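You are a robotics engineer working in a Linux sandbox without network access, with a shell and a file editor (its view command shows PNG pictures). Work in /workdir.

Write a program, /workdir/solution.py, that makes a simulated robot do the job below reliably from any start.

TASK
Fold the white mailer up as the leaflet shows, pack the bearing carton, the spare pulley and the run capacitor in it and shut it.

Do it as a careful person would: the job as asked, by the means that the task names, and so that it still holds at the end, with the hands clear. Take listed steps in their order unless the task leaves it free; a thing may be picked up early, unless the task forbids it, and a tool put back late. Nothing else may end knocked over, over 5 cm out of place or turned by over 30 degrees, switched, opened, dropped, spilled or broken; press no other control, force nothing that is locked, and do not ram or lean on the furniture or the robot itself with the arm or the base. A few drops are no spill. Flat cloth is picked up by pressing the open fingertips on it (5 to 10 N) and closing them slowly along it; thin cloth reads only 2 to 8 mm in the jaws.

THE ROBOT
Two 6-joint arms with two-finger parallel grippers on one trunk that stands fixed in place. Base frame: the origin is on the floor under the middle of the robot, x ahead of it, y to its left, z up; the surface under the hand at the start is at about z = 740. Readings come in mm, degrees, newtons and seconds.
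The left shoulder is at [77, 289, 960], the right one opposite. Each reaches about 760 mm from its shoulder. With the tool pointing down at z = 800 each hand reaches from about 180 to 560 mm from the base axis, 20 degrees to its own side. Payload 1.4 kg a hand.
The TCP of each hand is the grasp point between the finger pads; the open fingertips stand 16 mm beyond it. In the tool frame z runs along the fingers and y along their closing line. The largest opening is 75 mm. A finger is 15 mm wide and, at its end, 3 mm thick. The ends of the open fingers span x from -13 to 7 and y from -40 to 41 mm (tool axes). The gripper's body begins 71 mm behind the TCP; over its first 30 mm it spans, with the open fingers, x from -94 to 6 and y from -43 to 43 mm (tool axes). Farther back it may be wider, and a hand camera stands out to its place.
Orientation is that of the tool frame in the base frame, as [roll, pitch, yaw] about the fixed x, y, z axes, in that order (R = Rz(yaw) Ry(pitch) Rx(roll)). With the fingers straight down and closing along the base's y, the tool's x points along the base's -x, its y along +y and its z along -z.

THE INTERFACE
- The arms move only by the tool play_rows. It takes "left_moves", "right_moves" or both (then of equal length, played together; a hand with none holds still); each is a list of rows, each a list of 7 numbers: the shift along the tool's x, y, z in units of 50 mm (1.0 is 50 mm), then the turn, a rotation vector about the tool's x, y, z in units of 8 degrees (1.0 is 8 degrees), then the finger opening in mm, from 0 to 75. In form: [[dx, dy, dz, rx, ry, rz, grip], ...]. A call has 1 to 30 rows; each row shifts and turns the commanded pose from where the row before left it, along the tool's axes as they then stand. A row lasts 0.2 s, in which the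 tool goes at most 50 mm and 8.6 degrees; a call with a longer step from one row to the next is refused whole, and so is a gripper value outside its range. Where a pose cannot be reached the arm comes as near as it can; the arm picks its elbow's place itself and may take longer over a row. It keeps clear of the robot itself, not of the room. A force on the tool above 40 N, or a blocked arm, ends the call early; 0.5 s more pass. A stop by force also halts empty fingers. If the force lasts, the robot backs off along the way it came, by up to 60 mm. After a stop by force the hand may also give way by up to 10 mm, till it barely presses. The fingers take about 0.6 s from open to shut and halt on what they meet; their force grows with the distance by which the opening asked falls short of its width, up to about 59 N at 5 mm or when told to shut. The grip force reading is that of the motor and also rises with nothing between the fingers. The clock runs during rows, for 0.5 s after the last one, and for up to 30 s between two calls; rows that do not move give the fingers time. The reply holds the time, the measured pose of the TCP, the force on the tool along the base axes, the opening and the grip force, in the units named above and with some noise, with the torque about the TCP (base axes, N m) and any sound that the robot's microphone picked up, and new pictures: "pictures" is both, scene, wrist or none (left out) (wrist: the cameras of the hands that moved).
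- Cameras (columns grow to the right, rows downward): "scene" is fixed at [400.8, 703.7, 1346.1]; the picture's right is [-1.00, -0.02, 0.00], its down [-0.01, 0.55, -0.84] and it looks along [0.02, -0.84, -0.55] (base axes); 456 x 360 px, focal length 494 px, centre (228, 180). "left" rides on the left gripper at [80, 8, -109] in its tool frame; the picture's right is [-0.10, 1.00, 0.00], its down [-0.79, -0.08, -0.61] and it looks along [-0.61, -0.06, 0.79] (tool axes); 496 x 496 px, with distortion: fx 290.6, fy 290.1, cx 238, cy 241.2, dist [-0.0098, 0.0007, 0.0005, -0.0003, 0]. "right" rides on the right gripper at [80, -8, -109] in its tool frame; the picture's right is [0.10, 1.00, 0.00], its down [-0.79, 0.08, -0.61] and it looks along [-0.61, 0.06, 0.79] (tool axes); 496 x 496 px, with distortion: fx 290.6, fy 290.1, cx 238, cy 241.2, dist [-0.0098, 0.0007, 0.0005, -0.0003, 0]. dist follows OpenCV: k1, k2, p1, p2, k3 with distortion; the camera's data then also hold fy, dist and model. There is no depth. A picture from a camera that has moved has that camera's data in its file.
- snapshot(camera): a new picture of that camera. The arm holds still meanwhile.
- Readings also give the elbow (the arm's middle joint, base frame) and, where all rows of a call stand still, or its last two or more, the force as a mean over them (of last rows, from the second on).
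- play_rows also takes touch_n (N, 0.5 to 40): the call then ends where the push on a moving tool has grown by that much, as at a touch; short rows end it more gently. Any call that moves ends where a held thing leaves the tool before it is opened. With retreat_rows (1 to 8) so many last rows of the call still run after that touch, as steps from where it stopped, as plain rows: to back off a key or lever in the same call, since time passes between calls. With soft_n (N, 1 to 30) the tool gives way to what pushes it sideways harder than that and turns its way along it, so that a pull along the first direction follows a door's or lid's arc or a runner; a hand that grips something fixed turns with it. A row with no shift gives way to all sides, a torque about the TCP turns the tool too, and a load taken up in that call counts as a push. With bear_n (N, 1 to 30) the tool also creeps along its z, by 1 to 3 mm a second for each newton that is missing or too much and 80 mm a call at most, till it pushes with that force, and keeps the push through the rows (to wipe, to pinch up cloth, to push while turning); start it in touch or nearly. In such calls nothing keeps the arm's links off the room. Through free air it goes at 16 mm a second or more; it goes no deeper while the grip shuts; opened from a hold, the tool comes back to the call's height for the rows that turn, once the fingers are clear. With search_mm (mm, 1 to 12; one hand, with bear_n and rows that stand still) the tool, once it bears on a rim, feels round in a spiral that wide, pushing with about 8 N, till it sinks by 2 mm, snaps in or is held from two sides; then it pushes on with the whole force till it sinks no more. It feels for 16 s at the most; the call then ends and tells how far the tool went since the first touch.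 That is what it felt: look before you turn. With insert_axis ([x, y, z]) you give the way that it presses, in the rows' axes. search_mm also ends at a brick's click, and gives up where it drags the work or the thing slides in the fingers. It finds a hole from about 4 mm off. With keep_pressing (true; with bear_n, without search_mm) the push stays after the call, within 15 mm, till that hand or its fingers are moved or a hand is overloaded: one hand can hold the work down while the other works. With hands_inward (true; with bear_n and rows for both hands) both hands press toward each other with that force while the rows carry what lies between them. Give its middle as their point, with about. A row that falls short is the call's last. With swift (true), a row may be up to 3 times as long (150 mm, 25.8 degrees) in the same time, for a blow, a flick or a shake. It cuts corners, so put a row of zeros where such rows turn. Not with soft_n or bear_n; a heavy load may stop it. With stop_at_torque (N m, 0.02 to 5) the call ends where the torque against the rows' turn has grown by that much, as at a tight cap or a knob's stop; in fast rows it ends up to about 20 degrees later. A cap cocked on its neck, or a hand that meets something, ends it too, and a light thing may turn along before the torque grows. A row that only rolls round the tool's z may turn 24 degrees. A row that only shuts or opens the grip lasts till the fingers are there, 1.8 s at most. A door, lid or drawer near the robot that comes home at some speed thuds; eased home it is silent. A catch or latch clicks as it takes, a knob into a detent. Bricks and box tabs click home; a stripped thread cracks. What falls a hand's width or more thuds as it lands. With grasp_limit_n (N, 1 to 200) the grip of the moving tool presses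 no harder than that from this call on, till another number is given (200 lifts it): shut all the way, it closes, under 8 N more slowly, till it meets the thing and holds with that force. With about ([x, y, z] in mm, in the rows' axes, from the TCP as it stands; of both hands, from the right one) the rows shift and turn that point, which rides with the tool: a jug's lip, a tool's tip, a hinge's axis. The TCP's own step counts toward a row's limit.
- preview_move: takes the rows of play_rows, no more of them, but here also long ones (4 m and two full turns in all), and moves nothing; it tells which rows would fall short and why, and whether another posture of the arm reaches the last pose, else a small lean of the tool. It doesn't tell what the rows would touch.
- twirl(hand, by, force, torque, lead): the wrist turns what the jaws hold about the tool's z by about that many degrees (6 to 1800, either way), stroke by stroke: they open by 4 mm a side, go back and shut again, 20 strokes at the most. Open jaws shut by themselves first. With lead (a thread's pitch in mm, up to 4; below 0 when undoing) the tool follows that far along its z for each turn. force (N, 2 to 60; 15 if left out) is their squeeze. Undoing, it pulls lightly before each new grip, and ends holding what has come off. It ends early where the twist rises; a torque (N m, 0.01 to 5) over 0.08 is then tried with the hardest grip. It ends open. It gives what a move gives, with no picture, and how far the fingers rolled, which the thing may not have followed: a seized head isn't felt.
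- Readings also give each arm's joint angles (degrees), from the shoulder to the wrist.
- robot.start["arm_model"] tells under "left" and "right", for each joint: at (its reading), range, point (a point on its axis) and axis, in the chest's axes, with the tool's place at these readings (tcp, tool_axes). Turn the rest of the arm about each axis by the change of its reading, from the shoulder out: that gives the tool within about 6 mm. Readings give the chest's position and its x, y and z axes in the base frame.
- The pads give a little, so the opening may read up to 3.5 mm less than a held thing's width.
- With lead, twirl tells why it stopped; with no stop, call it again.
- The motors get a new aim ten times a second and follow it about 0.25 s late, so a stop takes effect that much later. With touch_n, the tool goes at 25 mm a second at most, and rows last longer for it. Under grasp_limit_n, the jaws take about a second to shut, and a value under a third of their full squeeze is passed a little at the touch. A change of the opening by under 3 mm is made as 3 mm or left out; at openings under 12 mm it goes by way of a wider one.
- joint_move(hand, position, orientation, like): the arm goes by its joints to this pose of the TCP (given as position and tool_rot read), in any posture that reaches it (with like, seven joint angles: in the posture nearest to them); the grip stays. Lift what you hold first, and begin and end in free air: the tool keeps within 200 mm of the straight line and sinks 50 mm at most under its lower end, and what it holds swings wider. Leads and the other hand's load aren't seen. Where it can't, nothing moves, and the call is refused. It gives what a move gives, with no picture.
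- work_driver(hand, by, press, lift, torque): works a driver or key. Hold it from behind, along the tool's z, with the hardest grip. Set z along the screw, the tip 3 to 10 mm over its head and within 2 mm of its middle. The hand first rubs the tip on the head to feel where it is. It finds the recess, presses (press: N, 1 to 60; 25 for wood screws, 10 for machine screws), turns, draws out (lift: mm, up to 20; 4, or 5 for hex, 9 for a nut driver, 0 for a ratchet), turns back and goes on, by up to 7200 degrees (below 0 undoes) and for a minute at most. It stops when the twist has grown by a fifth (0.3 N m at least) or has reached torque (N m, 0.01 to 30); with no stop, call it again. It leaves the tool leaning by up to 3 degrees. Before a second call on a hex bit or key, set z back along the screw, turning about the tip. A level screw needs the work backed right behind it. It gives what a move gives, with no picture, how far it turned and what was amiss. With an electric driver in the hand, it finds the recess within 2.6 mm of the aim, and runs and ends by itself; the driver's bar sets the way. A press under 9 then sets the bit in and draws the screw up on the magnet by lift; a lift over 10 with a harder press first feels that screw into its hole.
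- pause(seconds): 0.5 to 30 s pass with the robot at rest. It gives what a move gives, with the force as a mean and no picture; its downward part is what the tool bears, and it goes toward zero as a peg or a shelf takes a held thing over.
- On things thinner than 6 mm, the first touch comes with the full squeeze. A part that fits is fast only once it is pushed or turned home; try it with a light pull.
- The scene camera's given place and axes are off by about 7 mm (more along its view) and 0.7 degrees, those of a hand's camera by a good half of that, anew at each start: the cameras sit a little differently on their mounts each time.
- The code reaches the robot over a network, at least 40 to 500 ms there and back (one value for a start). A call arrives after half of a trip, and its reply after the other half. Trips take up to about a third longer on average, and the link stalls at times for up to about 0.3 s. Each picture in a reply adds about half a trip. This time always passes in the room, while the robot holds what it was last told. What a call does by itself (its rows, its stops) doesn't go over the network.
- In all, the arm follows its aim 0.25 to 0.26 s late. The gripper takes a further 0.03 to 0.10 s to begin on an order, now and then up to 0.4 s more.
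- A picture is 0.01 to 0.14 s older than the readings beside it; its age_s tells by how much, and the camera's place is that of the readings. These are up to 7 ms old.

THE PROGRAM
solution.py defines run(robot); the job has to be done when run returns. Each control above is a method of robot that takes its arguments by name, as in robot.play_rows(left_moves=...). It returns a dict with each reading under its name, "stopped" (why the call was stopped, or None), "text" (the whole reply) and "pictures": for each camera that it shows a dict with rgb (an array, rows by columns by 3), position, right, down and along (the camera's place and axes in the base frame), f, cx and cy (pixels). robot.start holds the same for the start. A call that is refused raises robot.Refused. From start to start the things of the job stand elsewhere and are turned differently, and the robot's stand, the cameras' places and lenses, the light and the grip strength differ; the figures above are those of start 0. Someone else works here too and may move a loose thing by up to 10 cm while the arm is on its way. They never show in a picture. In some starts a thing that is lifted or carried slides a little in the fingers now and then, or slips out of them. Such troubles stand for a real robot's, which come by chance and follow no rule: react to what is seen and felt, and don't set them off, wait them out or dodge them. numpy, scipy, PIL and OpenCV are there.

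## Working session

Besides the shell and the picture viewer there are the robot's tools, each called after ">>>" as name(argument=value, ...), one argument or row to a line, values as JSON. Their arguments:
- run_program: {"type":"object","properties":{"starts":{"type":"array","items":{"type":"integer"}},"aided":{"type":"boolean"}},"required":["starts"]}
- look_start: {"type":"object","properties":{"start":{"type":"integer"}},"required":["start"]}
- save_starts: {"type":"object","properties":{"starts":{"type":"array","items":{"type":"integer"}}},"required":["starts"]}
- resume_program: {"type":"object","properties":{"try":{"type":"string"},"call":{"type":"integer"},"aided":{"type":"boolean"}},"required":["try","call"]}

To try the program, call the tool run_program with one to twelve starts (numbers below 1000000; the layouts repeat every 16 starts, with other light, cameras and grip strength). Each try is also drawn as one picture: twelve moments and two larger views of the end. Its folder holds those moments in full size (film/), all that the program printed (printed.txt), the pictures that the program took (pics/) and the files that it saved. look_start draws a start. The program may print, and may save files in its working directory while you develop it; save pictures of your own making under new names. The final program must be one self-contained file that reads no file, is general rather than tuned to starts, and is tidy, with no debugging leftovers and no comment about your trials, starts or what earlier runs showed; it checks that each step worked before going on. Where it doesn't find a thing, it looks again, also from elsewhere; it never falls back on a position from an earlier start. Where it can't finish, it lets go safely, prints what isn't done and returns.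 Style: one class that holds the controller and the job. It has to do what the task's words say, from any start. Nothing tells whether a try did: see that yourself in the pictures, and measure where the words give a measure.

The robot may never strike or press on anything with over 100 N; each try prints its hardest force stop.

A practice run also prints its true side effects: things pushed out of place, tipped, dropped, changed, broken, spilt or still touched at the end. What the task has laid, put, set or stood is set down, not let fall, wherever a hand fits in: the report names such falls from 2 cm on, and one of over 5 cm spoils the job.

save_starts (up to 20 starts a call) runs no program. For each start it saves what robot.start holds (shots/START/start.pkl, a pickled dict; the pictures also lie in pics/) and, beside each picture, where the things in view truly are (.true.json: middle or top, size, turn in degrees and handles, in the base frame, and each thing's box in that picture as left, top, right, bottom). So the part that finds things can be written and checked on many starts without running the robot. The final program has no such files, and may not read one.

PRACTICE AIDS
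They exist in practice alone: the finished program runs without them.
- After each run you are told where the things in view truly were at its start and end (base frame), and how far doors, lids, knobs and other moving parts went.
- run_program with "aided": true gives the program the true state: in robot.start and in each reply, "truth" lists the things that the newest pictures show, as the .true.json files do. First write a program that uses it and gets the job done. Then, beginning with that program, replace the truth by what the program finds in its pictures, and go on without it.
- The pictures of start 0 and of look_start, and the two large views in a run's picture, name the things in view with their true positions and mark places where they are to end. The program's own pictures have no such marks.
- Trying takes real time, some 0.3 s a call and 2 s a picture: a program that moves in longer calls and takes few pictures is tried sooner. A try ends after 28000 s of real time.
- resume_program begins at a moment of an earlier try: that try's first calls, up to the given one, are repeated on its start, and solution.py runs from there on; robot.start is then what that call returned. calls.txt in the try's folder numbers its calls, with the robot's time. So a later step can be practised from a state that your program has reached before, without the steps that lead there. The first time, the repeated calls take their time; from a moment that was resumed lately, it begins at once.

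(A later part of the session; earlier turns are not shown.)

```bash
cd /workdir && sh p/mkfinal.sh && wc -l solution.py && cat p/mkfinal.sh && cat w/dryall.py && cat p/off.py && (nohup python3 w/dryall.py "range(16)" > w/dryall.out 2>&1 &) 
```

```text
2184 solution.py
cd /workdir; { cat p/base.py p/sight.py p/ctl.py p/look.py p/job.py; printf '\n\ndef run(robot):\n    MailerJob(robot).run()\n'; } > solution.py; python3 -m py_compile solution.py
exec(open('/workdir/p/off.py').read())
from multiprocessing import Pool
def one(k):
    c=Off(k,True,'r' in sys.argv[2:]); c0=Off(k,True,False); end='ok'
    try: c.work()
    except Stuck as e: end='STUCK '+str(e)
    except Exception: end=traceback.format_exc()[-400:]
    print(k,end,c.n,' '.join(c.notes),'|',' '.join(f'{n}{r}' for n,r in c.rooms if r<3),flush=True)
    return plan_view(c0,c.plans[:2],str(k),extra=c.arrows)
with Pool(2) as p: mosaic(p.map(one,eval(sys.argv[1]),1),4)
import sys,os,time,glob
exec(''.join(open('/workdir/p/'+f).read() for f in('base.py','sight.py','ctl.py','look.py','job.py','dev.py')))
def truth(k):
    T={}
    for f in glob.glob(f'/workdir/shots/{k}/**/*.true.json',recursive=True): T.update(things(json.load(open(f))))
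    return T
def start(k): return pickle.load(open(f'/workdir/shots/{k}/start.pkl','rb'))
class Off(Dev):
    """runs the planners without a robot: moves are taken as done"""
    def __init__(s,k,quiet=False,routes=True):
        s.quiet=quiet; s.routes=routes; s.n=0; s.t0=time.time(); s.seen=[]; s.rooms=[]; s.notes=[]; s.plans=[]; s.arrows=[]; s.T={}; s.pics=[]
        if isinstance(k,(str,dict)): s.load(k); s.reply={}; return
        MailerJob.__init__(s,SimpleNamespace(start=start(k))); T=truth(k); s.shape=true_shape(T,FLAT,(0,0,0)); s.shape.update(dict.fromkeys(CREASES,0.0))
        s.true_room(k,T)
        for n in PARTS: s.note_part(n,np.r_[T[n]['centre'][:2],TABLE+PARTS[n].half[2]],T[n]['yaw'],1)
        for h in HANDS: s.watch(h)
    def true_room(s,k,T):
        r=Room(*pickle.load(open('/workdir/w/rooms.pkl','rb'))[k]); r=r._replace(right=min(r.right,r.left+975))
        global find_room
        old=find_room; find_room=lambda *a: r; s.note_room([]); find_room=old
    def say(s,*a):
        if not s.quiet: print(*a)
    def keep(s): pass
    def trouble(s,what,t): s.say('TROUBLE',what,t); s.notes.append(f'TROUBLE {what}: {t}')
    def here(s,hand,grip=None): return s.key[hand] if grip is None else MailerJob.here(s,hand,grip)
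    def play(s,hand,path,again=0,**o):
        s.key[hand]=path[-1]; s.watching[hand]=None; s.n+=1+len(path)//31; return True
    def route(s,hand,goal): return super().route(hand,goal) if s.routes else [goal._replace(force=ZERO,change={},touch=())]
    def squeeze(s,hand,f):
        name=sys._getframe(1).f_code.co_name; s.n+=2
        g={'prise':63,'pick_up':2*PARTS[sys._getframe(1).f_locals.get('part','spare pulley')].half[0]-1.5,'seat_tabs':9,'carry':sys._getframe(1).f_locals.get('width',0)-1.5,'take':sys._getframe(1).f_locals.get('thickness',3)}.get(name,3)
        s.key[hand]=s.key[hand]._replace(grip=g); s.squeezing[hand]=True; s.clicks+=2; return g
    def gap(s,hand): return s.key[hand].grip
    def expect(s,change,spread):
        name=sys._getframe(1).f_code.co_name; change=dict(change)
        if name=='fold_lying':
            for f,a in change.items():
                if a>0: change[f]=(28 if a<27 else 62 if f=='front' else 81)
        if name=='bend_back': change['back']=0.59*sys._getframe(1).f_locals['keys'][-1].change['back']-14
        if name=='raise_front': change.update(front=86)
        if name=='slide':
            for t in np.linspace(0,1,12):
                sh={**s.shape,**{k:s.shape[k]+(change[k]-s.shape[k])*t for k in PLACE}}
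                for n in PARTS:
                    if n in s.blocks and panel_gaps(sh,s.blocks[n][0][None]).min()<28 and 'plough '+n not in s.notes: s.notes.append('plough '+n)
        if name=='fold_round': change={k:94 if 'wing' in k else 85 if 'ear' in k else v for k,v in change.items()}
        if name=='shut_lid': change={k:(91 if v==80 else v) if k=='lid' else v if v==90 else 56 if s.shape['tuck']>30 else 40 for k,v in change.items()}
        super().expect(change,spread)
    def observe(s,hand,*needed):
        s.doubt=dict.fromkeys(FLAT,1.0); s.seen_from[hand]=s.key[hand]; s.n+=2; s.seen.append((dict(s.key),dict(s.shape)))
    def search(s): pass
    def all_inside(s): s.look_over(s.on('floor',ZERO),0,0); return True
    def view(s,*a): return None
    def look_over(s,*a): return MailerJob.look_over(s,*a)
    def slide(s,place): s.notes.append('slide'+str(np.round(place).astype(int).tolist()).replace(' ','')); s.plans.append(s.shaped(dict(zip(PLACE,place)))); return super().slide(place)
    def drag(s,part,goal,*x):
        a=s.blocks[part][0]; s.notes.append(f'drag {part[0]} {reach(a):.0f}>{reach(goal):.0f}'); s.arrows.append((a,goal)); h='' if s.free_lines(part,goal[None],0)[0] else 'HOP'; r=super().drag(part,goal,*x); s.notes[-1]+=h+('' if r else 'NO'); return r
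    def why(s,move,values):
        hand=move.hand
        for k in move.make(*values):
            b=arm_balls(hand,k.p,k.R,k.grip); P,r=b[:,:3],b[:,3]; card=panel_gaps(s.shaped(k.change),P)-r; t=P[:,2]-r-TABLE; touch=(*move.touch,*k.touch)
            for n in touch:
                if n=='table' or n in INDEX: (t if n=='table' else card[INDEX[n]])[:FINGERS]=99
            i,j=np.unravel_index(card.argmin(),card.shape); q,room=s.aim(hand,k); o=s.arm(OTHER[hand])
            G={f'{short(list(PANELS)[i])}/b{j-FINGERS}':card.min(),'table':t.min(),'plank':(block_gaps(P,*PLANK)-r).min()-8,'arm':(cdist(P,o[:,:3])-r[:,None]-o[:,3]).min()-25,**{n[:4]:(block_gaps(P,*B)-r).min() for n,B in s.blocks.items() if n not in touch}}
            if room<3 or min(G.values())<3: print('    ',q.round(),f'room {room:.0f}',{n:round(g) for n,g in G.items() if g<6})
    def choose(s,move,avoid=NOTHING):
        name=move.make.__qualname__.split('.')[1]; other=np.vstack([s.arm(OTHER[move.hand]),avoid]); best=s.plan(move,other=other)
        if best[1]<2: best=min(best,s.plan(move,300,other))
        if name=='go_look' and best[1]<0 and len(avoid): s.notes.append('farpark'); raise Stuck('park')
        if name!='go_look' or best[1]<0: s.rooms.append((move.hand[0]+':'+name,round(best[1])))
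        if name!='go_look': s.say('  plan',move.hand[0],name,np.array(best[:2]),best[2][0],np.array(best[2][1:]))
        if best[1]<1 and not s.quiet: s.why(move,best[2])
        if best[1]<0 and name!='go_look':
            if move.touch: s.cramped.append((move,s.spot()))
            raise Stuck('no room '+name)
        return best[2]
def draw(scenes,views=((-60,30),(30,25)),size=330,f='/workdir/w/v.png',scale=0.62):
    ims=[]
    for keys,shape in scenes:
      for az,el in views:
        im=np.full((size,size,3),235,'u1'); az=az+shape['yaw']; d=np.array([cos(el)*cos(az),cos(el)*sin(az),sin(el)]); r=unit(cross(UP,d)); u=cross(d,r); c=np.array([shape['x'],shape['y'],830])
        pr=lambda P:np.c_[(P-c)@r*scale+size/2,-(P-c)@u*scale+size/2]; L=[]
        for n,P in PANELS.items():
            R,t=frame(shape,n); W=np.c_[P.outline,np.zeros(len(P.outline))]@R.T+t; L.append(((W.mean(0)-c)@d-(500 if W[:,2].max()<750 else 0),'p',W,int(170+70*abs(R[:,2]@unit([.3,.5,.8])))))
        for h,k in keys.items():
            for i,b in enumerate(arm_balls(h,k.p,k.R,k.grip)): L.append(((b[:3]-c)@d,'b',b,(200,60,60) if i==FINGERS+11 else (70,70,160) if h=='left' else (60,130,60)))
        for _,t,W,col in sorted(L,key=lambda x:x[0]):
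            if t=='p': Q=pr(W).round().astype('i4'); cv2.fillPoly(im,[Q],(col,col,col-25)); cv2.polylines(im,[Q],True,(90,60,20),1)
            else: q=tuple(pr(W[None,:3])[0].round().astype(int).tolist()); cv2.circle(im,q,max(1,int(W[3]*scale)),col,-1); cv2.circle(im,q,max(1,int(W[3]*scale)),(20,20,20),1)
        ims.append(im)
    mosaic(ims,4,f)
def mosaic(ims,k=3,f='/workdir/w/v.png'):
    k=min(k,len(ims)); ims=list(ims)
    while len(ims)%k: ims.append(ims[0]*0)
    cv2.imwrite(f,np.vstack([np.hstack(ims[i:i+k]) for i in range(0,len(ims),k)])[...,::-1])
def plan_view(c,shapes=(),label='',sc=0.27,extra=()):
    im=np.full((int(1000*sc),int(1450*sc),3),255,'u1'); pr=lambda P:np.c_[(650-np.atleast_2d(P)[:,1])*sc,(900-np.atleast_2d(P)[:,0])*sc].round().astype('i4'); r=c.room
    rect=lambda o,R,x0,x1,y0,y1:pr(o+np.array([(x0,y0,0),(x1,y0,0),(x1,y1,0),(x0,y1,0)])@R.T)
    cv2.fillPoly(im,[rect(r.origin,r.R,r.left,r.right,r.front,r.back)],(240,220,180))
    for n,(o,R,h) in c.blocks.items(): cv2.fillPoly(im,[rect(o,R,-h[0],h[0],-h[1],h[1])],{'l':(200,200,200),'s':(60,60,60),'r':(0,150,0)}.get(n[0],(0,0,255) if n in PARTS else (170,190,255)))
    for sh,col in zip([c.shape,*shapes],[(120,120,120),(255,0,0),(0,160,0)]):
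        for n,P in PANELS.items(): R,t=frame(sh,n); cv2.polylines(im,[pr(P.outline@R[:,:2].T+t)],True,col,1)
    for h in HANDS: cv2.circle(im,tuple(pr(SHOULDER[h])[0].tolist()),4,(0,0,0),-1); cv2.circle(im,tuple(pr(SHOULDER[h])[0].tolist()),int(520*sc),(150,150,255),1)
    for a,b in extra: cv2.arrowedLine(im,tuple(pr(a)[0].tolist()),tuple(pr(b)[0].tolist()),(200,0,200),1)
    cv2.putText(im,label,(3,14),0,0.45,(0,0,0),1); cv2.rectangle(im,(0,0),(im.shape[1]-1,im.shape[0]-1),(0,0,0)); return im
def overlay(view,shape,k=1.3):
    im=view.lens['rgb'].copy(); im[view.robot<400]=im[view.robot<400]//2+np.array([60,0,60],'u1'); im=cv2.resize(im,None,fx=k,fy=k); e=edges(shape,view)
    for p,f in zip(e.pixel,e.faint): cv2.circle(im,tuple(np.rint((p+.5)*k-.5).astype(int).tolist()),1,(0,90,255) if f else (255,0,0),-1)
    if view.camera!='scene': im=im[::-1,::-1][int(100*k):]
    return cv2.resize(np.ascontiguousarray(im),(int(496*k),int(396*k)))
def view_of(p):
    balls=[arm_balls(h,*p['arms'][h][:3]) for h in HANDS]+[body_balls(h,p['arms'][h][3]) for h in HANDS]
    return make_view(p['camera'],p['lens'],p['q'],p['t'],p['R'],p['spread'],np.vstack(balls),p['tint'])
```

```bash
cd /workdir && sed -n 260,580p p/job.py
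```

```text
        cost += sum(np.maximum(distance.max(0) / 4, 0) ** 2 for distance in beyond)
        parts = [part for part in PARTS if part in self.blocks]
        hit = self.way_gaps(stage, places, np.reshape([self.blocks[part][0] for part in parts], (-1, 3))) < 40
        cost += hit @ np.array([40 if part in immovable else 3 for part in parts])

        def shun(place):
            cost[np.linalg.norm((places - place) * (1, 1, 2.5), axis=1) < 20] += 15

        for _, place in self.cramped:
            shun(place)
        choices = []
        for _ in range(25):
            choices.append((places[cost.argmin()], [part for part, hits in zip(parts, hit[cost.argmin()]) if hits]))
            if self.suits(*choices[-1]):
                return choices[-1]
            shun(choices[-1][0])
        return choices[0]

    def suits(self, place, cleared):
        """Whether the moves that have lacked room would have it at a place, once some parts are out of the way."""
        shape, blocks = self.shape, self.blocks
        self.shape, self.blocks = self.shaped(dict(zip(PLACE, place))), {name: blocks[name] for name in blocks if name not in cleared}
        moves = [move for move, _ in self.cramped if all(name in self.blocks for name in move.touch if name in PARTS)]
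        roomy = all(any(self.plan(way, 45)[1] > 2 for way in (move, *move.twins)) for move in moves[-2:])
        self.shape, self.blocks = shape, blocks
        return roomy

    def settle(self, stage):
        """See to it that the mailer lies level where the hands can do a stage of the work, with no part in their way."""
        immovable = set()
        for _ in range(9):
            self.search()
            place, in_way = self.work_place(stage, immovable)
            _, room, move = self.easiest(self.tilting) if self.shape['tipped'] else (0, 0, None)
            if room > 1:
                self.bend_back(self.make_way(move))
            elif self.clear_way(stage, place, in_way):
                immovable.clear()
            elif not immovable.issuperset(in_way):
                immovable.update(in_way)
            elif np.linalg.norm((place - self.spot()) * (1, 1, 2.5)) < 11 or not self.slide(place):
                return

    def clear_way(self, stage, place, in_way):
        """Move a part out of the mailer's way or, while the lid is still flat, a far one nearer; returns whether one was."""
        reaches = {part: reach(self.blocks[part][0]) for part in PARTS if part in self.blocks}
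        for part in sorted(reaches, key=reaches.get):
            if part in in_way or (stage is EARS and self.shape['back'] < 10 and reaches[part] > 645):
                spots = [spot for spot in self.free_spots(part, stage, place) if part in in_way or reach(spot) < reaches[part] - 30]
                if any(self.drag(part, spot, 0) for spot in spots):
                    return True
        return False

    # ------------------------------------------------------------ ears, wings and side walls

    def sweeping(self, hand, flap):
        panel, wing = PANELS[flap], 'wing' in flap
        heights, leans, reach = ((178, 192, 205), (20, 55, 90), 175) if wing else ((-100, -92, -85), (-20, 10, 70), 150)

        def make(flip, height, lean, nod):
            R, t = frame(self.shape, panel.parent)
            out, inward, up = R @ panel.out, R[:, 2], R[:, 1] * np.sign(height)
            hinge = R @ (panel.hinge + EY * height) + t
            tool = axes(inward * sin(nod) - (up * cos(lean) + out * sin(lean)) * cos(nod), flip * inward)

            def key(angle, radius, grip, push):
                force = (inward * cos(angle) - out * sin(angle)) * push
                return key_at(hinge + (out * cos(angle) + inward * sin(angle)) * radius, tool, grip, force,
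                              TIP + EY * flip * grip / 2, {flap: max(self.shape[flap], angle + 10)})

            start = np.clip(self.shape[flap], -35, 70) - 42
            keys = [key(a, 40, OPEN, np.clip(a / 80, 0, 1.3)) for a in np.linspace(start, 118, 7)]
            shut, wide = key(reach, 36, 36 * sin(reach) + 6, 0)._replace(touch=(panel.parent,)), key(125, 42, OPEN, 0)
            return [backed(keys[0], 50), *keys, shut, wide, backed(wide, 60)._replace(change={flap: 95})]

        return Move(hand, make, [heights, leans, (-25, 0, 25)], (flap,))

    def fold_round(self, hand, flap):
        """While the other hand holds its parent, sweep a standing flap round with one finger and squeeze it flat."""
        holder = OTHER[hand]
        self.hold(self.holding_lid(holder) if 'wing' in flap else self.holding_front(holder))
        self.observe(hand)
        move = self.sweeping(hand, flap)
        first, *keys, wide, last = move.make(*self.choose(move))
        self.travel(hand, first)
        self.expect({flap: 85}, 30)
        self.move(hand, keys, hold=3, grasp_limit_n=200)
        self.move(hand, [wide, last])
        self.leave(holder)
        self.watch(hand)
        self.observe(holder, flap)

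    def rolling(self, hand):
        """Lifting a side flap, unless it has been rolled before and stands, then rolling it over and seating it."""
        s, (outer, top, inner, *ears) = SIDE[hand], (f'{hand} {part}' for part in SIDE_PARTS)

        def bent(wall, bend):
            return {outer: wall, top: bend / 2, inner: bend / 2, **dict.fromkeys(ears, 90)}

        def make(flip, spot, low_lean, low_pitch, pitch):
            floor, centre = frame(self.shape, 'floor')

            def key(point, lean, nod, grip, change, force=ZERO):
                tool = axes(floor @ (-s * sin(lean) * cos(nod), sin(nod), -cos(lean) * cos(nod)),
                            floor @ (flip * s * cos(lean), 0, -flip * sin(lean)))
                return key_at(point, tool, grip, force, TIP - EY * flip * (grip / 2 + 1.5), change)

            lift = [key(floor @ (s * x, spot, z) + centre, low_lean, low_pitch, 0, {'tilt': s * 8})
                    for x, z in ((255, 25), (238, 8), (204, 8))]
            for wall, bend, push in ((25, 10, 0.5), (50, 20, 1), (85, 20, 2)):
                R, t = frame(self.shaped(bent(wall, bend)), inner)
                lift.append(key(R @ (s * 203, spot, -3) + t, low_lean, low_pitch, 0, bent(wall, bend), R[:, 2] * push))
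            keys = []
            for x, z, low, bend, push in ((66, 88, 38, 35, 3), (52, 72, 34, 80, 3), (64, 62, 34, 95, 6), (52, 52, 32, 110, 4),
                                          (62, 36, 30, 140, 4), (71, 25, 25, 160, 3)):
                lean = np.degrees(np.arctan2(z - low, 95 - x))
                keys.append(key(floor @ (s * x, spot, z) + centre, lean, pitch + (low_pitch - pitch) * lean / 60,
                                np.hypot(z - low, 95 - x) - 1.5, bent(90, bend), -UP * push - floor[:, 0] * s * 2 * (lean > 0)))
            if self.shape[top] + self.shape[inner] > 35:
                keys[0] = backed(keys[0], 0, 5)
                lift = [keys[0]._replace(p=keys[0].p + floor @ (s * 95, 0, -20), change={})]
            keys += [key(floor @ (s * x, spot, z) + centre, 0, pitch, grip, bent(90, 180), -UP * push)
                     for x, z, grip, push in ((83.5, 25, 10, 2), (72, 25, 34, 0), (60, 90, 60, 0))]
            keys += [key(floor @ (s * 72, spot, z) + centre, 55, low_pitch, 0, bent(90, 180), -UP * push)
                     for z, push in ((88, 0), (63, 13))]
            return lift + keys

        spots = (-20, 0, 20) if self.latched else (24, 34, 40)
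        return Move(hand, make, [spots, (49, 53, 65), (-10, 20, 55), (0, 28, 55)], (outer, top, inner, 'table', *ears))

    def roll_side(self, hand):
        """While the other hand holds the mailer, get a finger under a side flap, and push it up and over the ears.

        The first time, the back wall leans back meanwhile, so that the flap does not jam under the edge of its ear,
        and the finger pushes near the back, in line with the holding hand, so that the mailer does not swing round.
        """
        s, holder, self.clicks = SIDE[hand], OTHER[hand], 0
        for _ in range(3):
            self.observe(hand)
            move, upright = self.rolling(hand), self.shape['back']
            first, *keys = move.make(*self.choose(move))
            lift, roll, seat = keys[:-11], keys[-11:-5], keys[-5:]
            self.travel(hand, first)
            self.expect({f'{hand} outer': 45, f'{hand} top': 35, f'{hand} inner': 40}, 28)
            self.steady(holder, 3 if lift else 8, tilt=s * 8 * bool(lift), back=upright - 6 * (not self.latched))
            if lift:
                self.move(hand, lift[:2], again=1)
                self.steady(holder, tilt=0.0)
                self.move(hand, lift[2:], step=5, grasp_limit_n=200)
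            for i, key in enumerate(roll):
                self.move(hand, [key], hold=1, grasp_limit_n=200)
                if i == 1 and not self.latched:
                    self.steady(holder, back=upright)
            self.seat_tabs(hand, *seat)
            if self.clicks:
                self.latched.append(hand)
                self.shape.update(keys[-1].change, front=88, back=89)
                self.doubt.update(dict.fromkeys(keys[-1].change, 2))
                return
            self.move(hand, [backed(self.key[hand], 50)], step=15)
            self.expect(self.place(), 14)
        raise Stuck(f'the tabs of the {hand} wall do not catch')

    def seat_tabs(self, hand, shut, wide, above, over, on_top):
        """Squeeze a rolled side wall and stroke it down, ever harder till its tabs click into the floor; then press its top."""
        for height, grip, push in ((0, 1, 10), (8, 1, 14), (14, 10, 22)):
            key = backed(shut, 0, height)._replace(force=shut.force)
            self.move(hand, [key])
            if self.squeeze(hand, 200) < 5.5:
                self.let_go(hand, [wide, above], step=15)
                return
            self.squeeze(hand, grip)
            self.move(hand, [key._replace(force=-UP * push)], hold=4)
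            if self.clicks > 1:
                break
            self.let_go(hand, [key._replace(grip=18)], hold=1)
            if self.clicks > 1:
                break
        self.let_go(hand, [wide, above, over], step=15, grasp_limit_n=200)
        self.move(hand, [on_top], hold=2)
        self.let_go(hand, [over], step=15)

    def holding_side(self, hand):
        def make(flip, spot, pitch):
            floor, centre = frame(self.shape, 'floor')
            key = key_at(floor @ (SIDE[hand] * 90, spot, 32) + centre,
                         axes(floor @ (0, sin(pitch), -cos(pitch)), flip * floor[:, 0]), 9, -UP * 8)
            return [backed(key, 55)._replace(grip=48), key]

        return Move(hand, make, [(-25, -5, 15), (0, 25, 55)], [f'{hand} {part}' for part in SIDE_PARTS])

    def open_ears(self):
        """The sides on which the front ear still stands out over a flat flap."""
        return [side for side in HANDS if self.shape[f'{side} front ear'] < 73 and self.shape[f'{side} outer'] < 25]

    def first_side(self):
        """Fold a front ear in; once both are, raise the back wall and roll one side wall over the ears."""
        self.settle(WALLS)
        holder = 'right' if self.shape['y'] < 0 else 'left'
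        if len(self.open_ears()) != 1:
            self.best_values(self.rolling(OTHER[holder]), NOTHING)
        for side in self.open_ears():
            return self.fold_round(side, f'{side} front ear')
        self.raise_back(holder)
        try:
            self.roll_side(OTHER[holder])
        except Stuck:
            self.steady(holder, 3, tilt=0.0, back=55)
            raise

    def second_side(self):
        """Hold the mailer by its finished side wall and roll the other one."""
        holder = self.latched[0]
        if not self.squeezing[OTHER[holder]]:
            self.settle(WALLS)
            for side in self.open_ears():
                return self.fold_round(side, f'{side} front ear')
            self.watch(OTHER[holder])
        self.take(self.holding_side(holder), thickness=3 * CARD + 1)
        self.steady(holder)
        if self.squeezing[OTHER[holder]]:
            self.leave(OTHER[holder])
        self.watch(OTHER[holder])
        self.roll_side(OTHER[holder])
        self.leave(holder)
        self.expect({'lid': self.shape['lid']}, 6)
        self.observe(OTHER[holder])

    # ------------------------------------------------------------ packing

    def part_key(self, centre, across, pitch, grip):
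        """The jaws on both sides of a part that stands at a point, their tips just over what it stands on."""
        tool = axes(-UP, across) @ turn(-EY * pitch)
        corner = centre + cross(UP, across) * (14 - pitch / 3) + UP * (3.5 + 20 * max(0, -sin(pitch)))
        return key_at(corner, tool, grip, at=TIP + 10 * EX)

    def carrying(self, hand, part):
        half, slot = PARTS[part].half, PARTS[part].slot

        def make(flip, pitch, back):
            centre, R, _ = self.lying(part)
            pick = self.part_key(centre - UP * half[2], R @ turn(UP * flip[0]) @ EX, pitch, OPEN)._replace(touch=(part, 'table'))
            floor, middle = frame(self.shape, 'floor')
            put = self.part_key(floor @ (*slot, CARD / 2) + middle, flip[1] * floor[:, 0], pitch + back, 2 * half[0] + 6)
            put = put._replace(touch=('floor', *PARTS), force=-UP * 2)
            return [backed(pick, 40, 45), pick, backed(pick, 0, 90), backed(put, 0, 85), backed(put, 0, 40), put]

        return Move(hand, make, [(-10, 15, 45), (-12, 0, 12)], flips=[(a, s) for a in PARTS[part].turns for s in (1, -1)])

    def pick_up(self, move, part, least):
        """Shut the jaws on a part, at least so wide, at a move's second waypoint; returns the move's waypoints."""
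        hover, pick, *keys = move.make(*self.approach(move))
        self.expect({}, 0)
        self.part_weight[part] = 0.0
        self.move(move.hand, [backed(pick, 10, 25), pick], step=12, hold=1)
        if not least - 6 < self.squeeze(move.hand, 30) < 2 * PARTS[part].half[0] + 3:
            self.let_go(move.hand, [pick, pick, hover], step=15)
            raise Stuck(f'the {part} was not caught')
        return hover, pick, *keys

    def carry(self, move, part):
        """Take a part and set it down in the mailer."""
        hand, width = move.hand, 2 * PARTS[part].half[0]
        hover, pick, lifted, over, _, put = self.pick_up(move, part, width)
        self.move(hand, [lifted._replace(grip=width)], step=15)
        del self.blocks[part]
        try:
            if self.gap(hand) > width - 8:
                self.travel(hand, over._replace(grip=width))
        except Stuck:
            self.move(hand, [lifted, pick._replace(grip=width)])
            self.let_go(hand, [pick, pick, hover], step=15)
            raise
        if self.gap(hand) < width - 8:
            self.let_go(hand, [self.key[hand]._replace(grip=OPEN)], step=15)
            raise Stuck(f'the {part} slipped out')
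        self.move(hand, [put], hold=2)
        if self.gap(hand) > width - 8:
            self.packed.add(part)
        self.let_go(hand, [put._replace(force=ZERO)] * 3 + [over], step=12)
        self.observe(hand)

    def dragging(self, hand, thing, goal, stretched=False):
        """Drawing the middle of a part's or a panel's top to a point; stretched out on its side, the hand reaches farthest."""
        def make(flip, roll, far, near):
            if thing in PANELS:
                top = self.on(thing, (*PANELS[thing].outline.mean(0), CARD / 2))
            else:
                top = self.lying(thing)[0] + UP * PARTS[thing].half[2]
            shift, keys = goal - top, []
            for t in np.linspace(0, 1, 4):
                ahead = unit((top + shift * t - SHOULDER[hand]) * (1, 1, 0))
                lean = far + (near - far) * t
                tool = axes(ahead * sin(lean) - UP * cos(lean), cross(UP, ahead)) @ turn(UP * (flip + roll))
                corner = TIP - EX * 10 * np.clip(tool[2, 0] * 4, -1, 1)
                pull = unit(shift) * (1, 1, 0)
                keys.append(key_at(top + shift * t + pull * lead + UP * lift, tool, 0, -UP * 5 + pull * 2 * (t > 0), corner))
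            return [backed(keys[0], 20, 40)._replace(grip=30), *keys, backed(keys[-1], 20, 40)._replace(grip=30)]

        lead, lift = (0, 3) if stretched else (8, 1)
        if stretched:
            return Move(hand, make, [(-10, 0, 10), (25, 40, 58), (10, 35, 55)], (thing, 'table'), (90, -90))
        return Move(hand, make, [(-55, 0, 55), (0, 22, 31), (0, 22, 31)], (thing, 'table'), (0,))

    def draw_along(self, move):
        """Draw a thing along the table with the fingertips pressed on its top; returns the hand that did."""
        hand, keys = move.hand, move.make(*self.approach(move))
        self.expect({}, 0)
        self.move(hand, [backed(keys[1], 0, 8), keys[1]], hold=1)
        start = self.here(hand).p - keys[1].p
        self.move(hand, keys[2:-1], hold=1)
        self.catch_up(hand, start)
        self.let_go(hand, [backed(keys[-2]), keys[-1]], step=15)
        return hand

    def fetching(self, hand, part, goal, lift=2):
        """Taking a part by one end, with the fingers leaning, and moving it low over the table or the mailer's floor."""
        model = PARTS[part]

        def make(flip, pitch, twist, short):
            centre, R, _ = self.lying(part)
```

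```bash
cd /workdir && cat w/t44.py && python3 w/t44.py && cat p/look.py
```

```text
exec(open('/workdir/p/off.py').read())
rooms=pickle.load(open('/workdir/w/rooms.pkl','rb'))
for k in range(16):
    r=Room(*rooms[k]); T=truth(k); s=true_shape(T,FLAT,(0,0,0)); corner=r.origin+r.R@(min(r.right,r.left+975),r.front,0)
    f=lambda p:((np.array(p,float)-corner)@r.R)[:2].round().astype(int)
    print(k,round(turn_of(r.R)[2]),'robot',f((0,0,0)),'box',f((s['x'],s['y'],0)),round(s['yaw']-turn_of(r.R)[2]),'parts',*[f(T[p]['centre']) for p in PARTS],'depth',r.back-r.front,'board',r.board-r.right)
0 -137 robot [-193 -168] box [-373  187] 8 parts [-646   92] [-566  259] [-707  189] depth 495.0 board -535.0
1 -134 robot [-197 -233] box [-248  162] -4 parts [-610  154] [-460  280] [-600  340] depth 490.0 board -520.0
2 -136 robot [-325 -271] box [-313  198] 18 parts [-536  302] [-609  412] [-741  128] depth 505.0 board -525.0
3 -134 robot [-191 -234] box [-322  192] 14 parts [-710   82] [-589  348] [-592   58] depth 500.0 board -540.0
4 -90 robot [-230 -180] box [-297  137] 29 parts [-594  234] [-690  218] [-580  352] depth 435.0 board -515.0
5 -141 robot [-234 -136] box [-402  137] 13 parts [-618  284] [-592  366] [-709  189] depth 520.0 board -520.0
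6 -138 robot [-209 -219] box [-327  143] -20 parts [-543  395] [-629  261] [-630   81] depth 495.0 board -525.0
7 -134 robot [-189 -227] box [-313  178] -4 parts [-633  378] [-699  231] [-605  120] depth 510.0 board -615.0
8 -90 robot [-378 -234] box [-298  197] 34 parts [-642  150] [-574  365] [-554   49] depth 495.0 board -620.0
9 -138 robot [-198 -220] box [-312  142] -24 parts [-691  224] [-617  415] [-702  137] depth 490.0 board -525.0
10 -136 robot [-275 -225] box [-353  162] 21 parts [-613  420] [-774  142] [-672  204] depth 490.0 board -610.0
11 -131 robot [-273 -180] box [-327  173] 7 parts [-647  271] [-580  385] [-702  148] depth 495.0 board -555.0
12 -90 robot [-228 -178] box [-298   93] 29 parts [-638  182] [-526  255] [-682   99] depth 450.0 board -570.0
13 -134 robot [-187 -231] box [-308  207] -32 parts [-601   74] [-666  184] [-695   81] depth 495.0 board -540.0
14 -133 robot [-225 -183] box [-322  163] -21 parts [-562  146] [-642  364] [-586  283] depth 485.0 board -545.0
15 -90 robot [-228 -178] box [-312  108] 17 parts [-684  321] [-530  325] [-668  146] depth 450.0 board -560.0

    # ------------------------------------------------------------ looking

    def view(self, camera, spread, picture=None):
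        """A new picture (or the given one) from a camera whose pose is known to within a spread."""
        if picture is None:
            self.call('snapshot', camera=camera)
            picture = self.reply['pictures'][camera]
        q, pose = None, self.scene
        if camera in HANDS:
            tool = camera_axes(picture) @ self.mount[camera][1].T
            q = joints(camera, picture['position'] - tool @ self.mount[camera][0], tool)[0]
            pose = camera_pose(camera, q, self.error[camera], self.mount[camera])
        balls = [arm_balls(hand, *self.here(hand)[:2], self.gap(hand)) for hand in HANDS]
        balls += [body_balls(hand, self.read_joints(hand)) for hand in HANDS]
        return make_view(camera, picture, q, *pose, spread, np.vstack(balls), self.tint[camera])

    def go_look(self, hand, target, pitch, side, roll=0, distance=330, heading=None, avoid=NOTHING):
        """Point the hand's camera at a target, about as given: leaning ahead and to the left, and rolled."""
        if heading is None:
            heading = np.degrees(np.arctan2(*(target - SHOULDER[hand])[1::-1]))

        def make(flip, pitch, side, roll, distance):
            aimed = turn(UP * heading) @ turn(-EY * pitch) @ turn(EX * side) @ axes(-UP, EY)
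            key = key_at(target - aimed[:, 2] * distance, aimed @ turn(UP * roll) @ turn(EY * 20), OPEN, at=CAMERA)
            return [key, backed(key, -25, -10)]

        ranges = [(pitch - 30, pitch, pitch + 40), (side - 25, side, side + 25), (roll - 60, roll, roll + 60),
                  (distance - 50, distance, distance + 120)]
        self.travel(hand, make(*self.choose(Move(hand, make, ranges, flips=(1,)), avoid))[0])

    def middle(self):
        return self.on('floor', (0, 25, 0))

    def watch(self, hand, avoid=NOTHING):
        """Take the hand out of the way, to its own side, and keep its camera on the mailer."""
        moved = self.watching[hand] is None or np.linalg.norm(self.watching[hand] - self.middle()) > 50
        if moved or self.clearance(hand, self.key[hand], avoid) < 12:
            try:
                self.go_look(hand, self.middle() + UP * 30, 15, SIDE[hand] * 45, 0, 500, 0, avoid)
            except Stuck:
                self.go_look(hand, SHOULDER[hand] + (330, -SIDE[hand] * 30, -220), 0, 0, 0, 440, 0)
            self.watching[hand] = self.middle()

    def expect(self, change, spread):
        """Note what a move should have done to the mailer, and how far that may be off."""
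        self.shape.update(change)
        self.doubt.update({name: max(spread * (0.35 if name == 'yaw' else 1), self.doubt[name]) for name in change})
        self.seen_from = dict.fromkeys(HANDS)

    def observe(self, hand, *needed):
        """Look at the mailer, if need be from several sides, until its place and the named creases are known."""
        other = 'scene' if self.squeezing[OTHER[hand]] else OTHER[hand]
        views = [self.view(hand, (0.6, 0.15)), self.view(other, (2.5, 0.4))]
        fixed = [f'{side} {part}' for side in self.latched for part in SIDE_PARTS]
        least = {**{name: 1 if name in fixed or abs(self.shape[name]) < 3 else 2.4 for name in CREASES}, 'x': 7, 'y': 7, 'yaw': 2.5}
        spread = {name: max(self.doubt[name], least.get(name, 0.01)) for name in FLAT}
        for attempt, (pitch, side) in enumerate([(30, 0), (20, 35 * SIDE[hand]), (20, -30 * SIDE[hand]), (0, 0)]):
            fit = recognise(views, self.shape, spread, fixed)
            known = all(fit.doubt[name] < {'yaw': 0.8}.get(name, 3.2) and name not in fit.lost for name in (*PLACE, *needed))
            surprising = any(abs(fit.shape[name] - self.shape[name]) > 2.5 * spread[name] + 4 for name in (*PLACE, *CREASES))
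            known &= attempt > 1 or not (surprising or fit.found < 0.55 or fit.shape['tipped'] != self.shape['tipped'])
            if fit.found > (0.42 if surprising else 0.35) and (known or attempt == 3):
                self.shape, self.doubt = {**fit.shape, 'tilt': 0.0}, fit.doubt
                self.seen_from[hand] = self.key[hand]
                self.follow_parts(fit.views)
                return fit.views
            if attempt < 3:
                self.go_look(hand, self.middle() + UP * 30, pitch, side, 0, 330 if fit.found > 0.55 else 420)
                views = [self.view(hand, (0.6, 0.15)), *views[:3]]
        raise Stuck('the mailer is not recognised')

    def approach(self, move, *needed):
        """Go to the first waypoint of a move and make sure of the mailer from there; returns the move's values."""
        hand = move.hand
        for _ in range(3):
            values = self.choose(move)
            first, second = move.make(*values)[:2]
            self.travel(hand, first)
            seen = self.seen_from[hand]
            if seen is None or np.linalg.norm(seen.p - first.p) > 60 or any(self.doubt[name] > 3.2 for name in needed):
                self.observe(hand, *needed)
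            keys = move.make(*values)
            if np.linalg.norm(keys[1].p - second.p) < 12 and np.linalg.norm(turn_of(keys[1].R.T @ second.R)) < 10:
                if np.linalg.norm(keys[0].p - self.key[hand].p) > 3:
                    self.travel(hand, keys[0])
                return values
        raise Stuck('the mailer does not keep still')

    def note_part(self, part, centre, yaw, weight):
        """Note where a part lies, unless another is known to lie there or a much better view has shown it about there.

        Of turns that look alike, keep to the known one.
        """
        if part in self.blocks:
            if weight < 0.7 * self.part_weight[part] and np.linalg.norm(centre - self.blocks[part][0]) < 18:
                return
            alike = np.diff(PARTS[part].turns)[0]
            yaw -= alike * np.round((yaw - turn_of(self.blocks[part][1])[2]) / alike)
        if all(np.linalg.norm(self.blocks[other][0] - centre) > 28 for other in PARTS if other in self.blocks and other != part):
            self.blocks[part], self.part_weight[part] = (centre, turn(UP * yaw), PARTS[part].half), weight

    def follow_parts(self, views):
        """Bring the places of the parts up to date; one that is not seen where it lay is forgotten, and looked for."""
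        masks = [part_mask(view, self.shape) for view in views]
        for part in PARTS:
            if part in self.blocks and part not in self.packed:
                quality, weight, centre, yaw = fit_part(views, masks, self.shape, part, self.blocks[part][0])
                rivals = (fit_part(views, masks, self.shape, other, centre)[0] for other in PARTS if other != part)
                if weight > 0.45 and (quality < 0.7 or quality < max(rivals)):
                    del self.blocks[part]
                elif weight > 0.3 and quality > 0.78:
                    self.note_part(part, centre, yaw, weight)
        missing = [part for part in PARTS if part not in self.blocks and part not in self.packed]
        if missing:
            for part, pose in find_parts(views, self.shape, self.room, missing).items():
                self.note_part(part, *pose)

    def search(self):
        """Look over the table and into the mailer for the parts whose places are not known."""
        room = self.room
        looks = [(room.origin + room.R @ (x, room.front + y, 0), 27) for x, y in ((-270, 230), (-430, 300), (150, 150))]
        for target, pitch in (looks[0], (self.on('floor', ZERO), 0), *looks[1:]):
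            if all(part in self.blocks or part in self.packed for part in PARTS):
                return
            if pitch == 0 and len(self.latched) > 1:
                self.packed |= set(self.look_inside()) - set(self.blocks)
            else:
                self.follow_parts(self.look_over(target, pitch + self.random.uniform(-7, 7), self.random.uniform(-15, 15)))

    def look_inside(self):
        return parts_inside(self.look_over(self.on('floor', ZERO), 0, self.random.uniform(-8, 8))[0], self.shape)

    def look_over(self, target, pitch, side):
        """Pictures of a place on the table, from the nearer hand and from the fixed camera."""
        hand = min(HANDS, key=lambda hand: np.linalg.norm(target - SHOULDER[hand]))
        self.watch(OTHER[hand])
        self.go_look(hand, target, pitch, side, 0, 330 + 2.5 * pitch)
        return [self.view(hand, (1, 0.2)), self.view('scene', (2.5, 0.4))]

    def find_blank(self):
        """Find the flat mailer anywhere in reach."""
        views = [self.view(camera, (8, 3), picture) for camera, picture in self.robot.start['pictures'].items()]
        anywhere = {**FLAT, 'x': 370, 'y': -100, 'yaw': -90}, {**dict.fromkeys(FLAT, 0.01), 'x': 130, 'y': 150, 'yaw': 100}
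        for hand, y in (('right', -200), ('left', 150), ('right', 0), (None, 0)):
            fits = sorted((locate([view], *anywhere) for view in views), key=lambda fit: -fit.score)
            if fits[0].found > 0.65 and fits[0].score > 35:
                self.shape = fits[0].shape
                self.note_room([fit for fit in fits if fit.found > 0.55 and fit.score > 15])
                return
            if hand:
                self.go_look(hand, np.array([400, y, TABLE]), 20, 0, 0, 420)
                views = [self.view(hand, (8, 3)), self.view('scene', (8, 3))]
        raise Stuck('the mailer is nowhere to be seen')

    def sight(self, camera, fits):
        """Add a picture of the flat mailer to the fits, if it shows enough of it."""
        view = self.view(camera, (7, 0.7) if camera == 'scene' else (8, 3))
        for spread in (16, 50):
            fit = locate([view], self.shape, {**dict.fromkeys(FLAT, 0.01), 'x': spread, 'y': spread, 'yaw': spread / 4})
            if fit.found > 0.6 and fit.score > 15:
                self.tint[camera] += np.median(view.warmth[(card_mask(fit.views[0], fit.shape) > 0) & (view.card > 0.5)]) / 2
                view.strengths.clear()
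                fits.append(fit)
                self.shape = fit.shape if spread > 16 else self.shape
                return

    def survey(self):
        """Look at the flat mailer from many postures: that tells the arms' errors, and shows the table and the parts."""
        self.find_blank()
        for _ in range(3):
            fits = []
            self.watch('left')
            for hand in ('right', 'left'):
                for pitch, side, roll in SURVEY:
                    try:
                        self.go_look(hand, self.middle(), pitch, side, roll, 280)
                    except Stuck:
                        continue
                    self.sight(hand, fits)
                if fits:
                    self.note_room(fits)
                self.watch(hand)
            for camera in (*HANDS, 'scene'):
                self.sight(camera, fits)
            errors, scene, shape, misses = calibrate([sighting(fit) for fit in fits], self.mount, self.scene, self.shape)
            cameras = [fit.views[0].camera for fit in fits]
            if min(map(cameras.count, HANDS)) > 4 and np.sort(misses)[-2] < 5:
                break
        else:
            raise Stuck('the arms cannot be calibrated')
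        self.error, self.scene, self.shape = errors, scene, shape
        self.key = {hand: self.here(hand) for hand in HANDS}
        self.note_room(fits)
        self.observe('left')
        self.search()

    def note_room(self, fits):
        """Find the free part of the table; what lies behind it and to its right counts as walls."""
        views, (floor, centre) = [copy(fit.views[0]) for fit in fits], frame(self.shape, 'floor')
        for view, fit in zip(views, fits):
            t, R = sighting(fit)[2:4]
            view.t, view.R = floor @ t + centre, floor @ R
        room = self.room = find_room(views, self.shape)
        for name, low, high in (('leaflet', (room.board - 10, room.back + 10, 0), (room.right, room.back + 200, 300)),
                                ('beside', (room.right + 5, room.front + 130, -300), (room.right + 600, room.back + 200, 280))):
            self.blocks[name] = room.origin + room.R @ np.add(low, high) / 2, room.R, np.subtract(high, low) / 2
```

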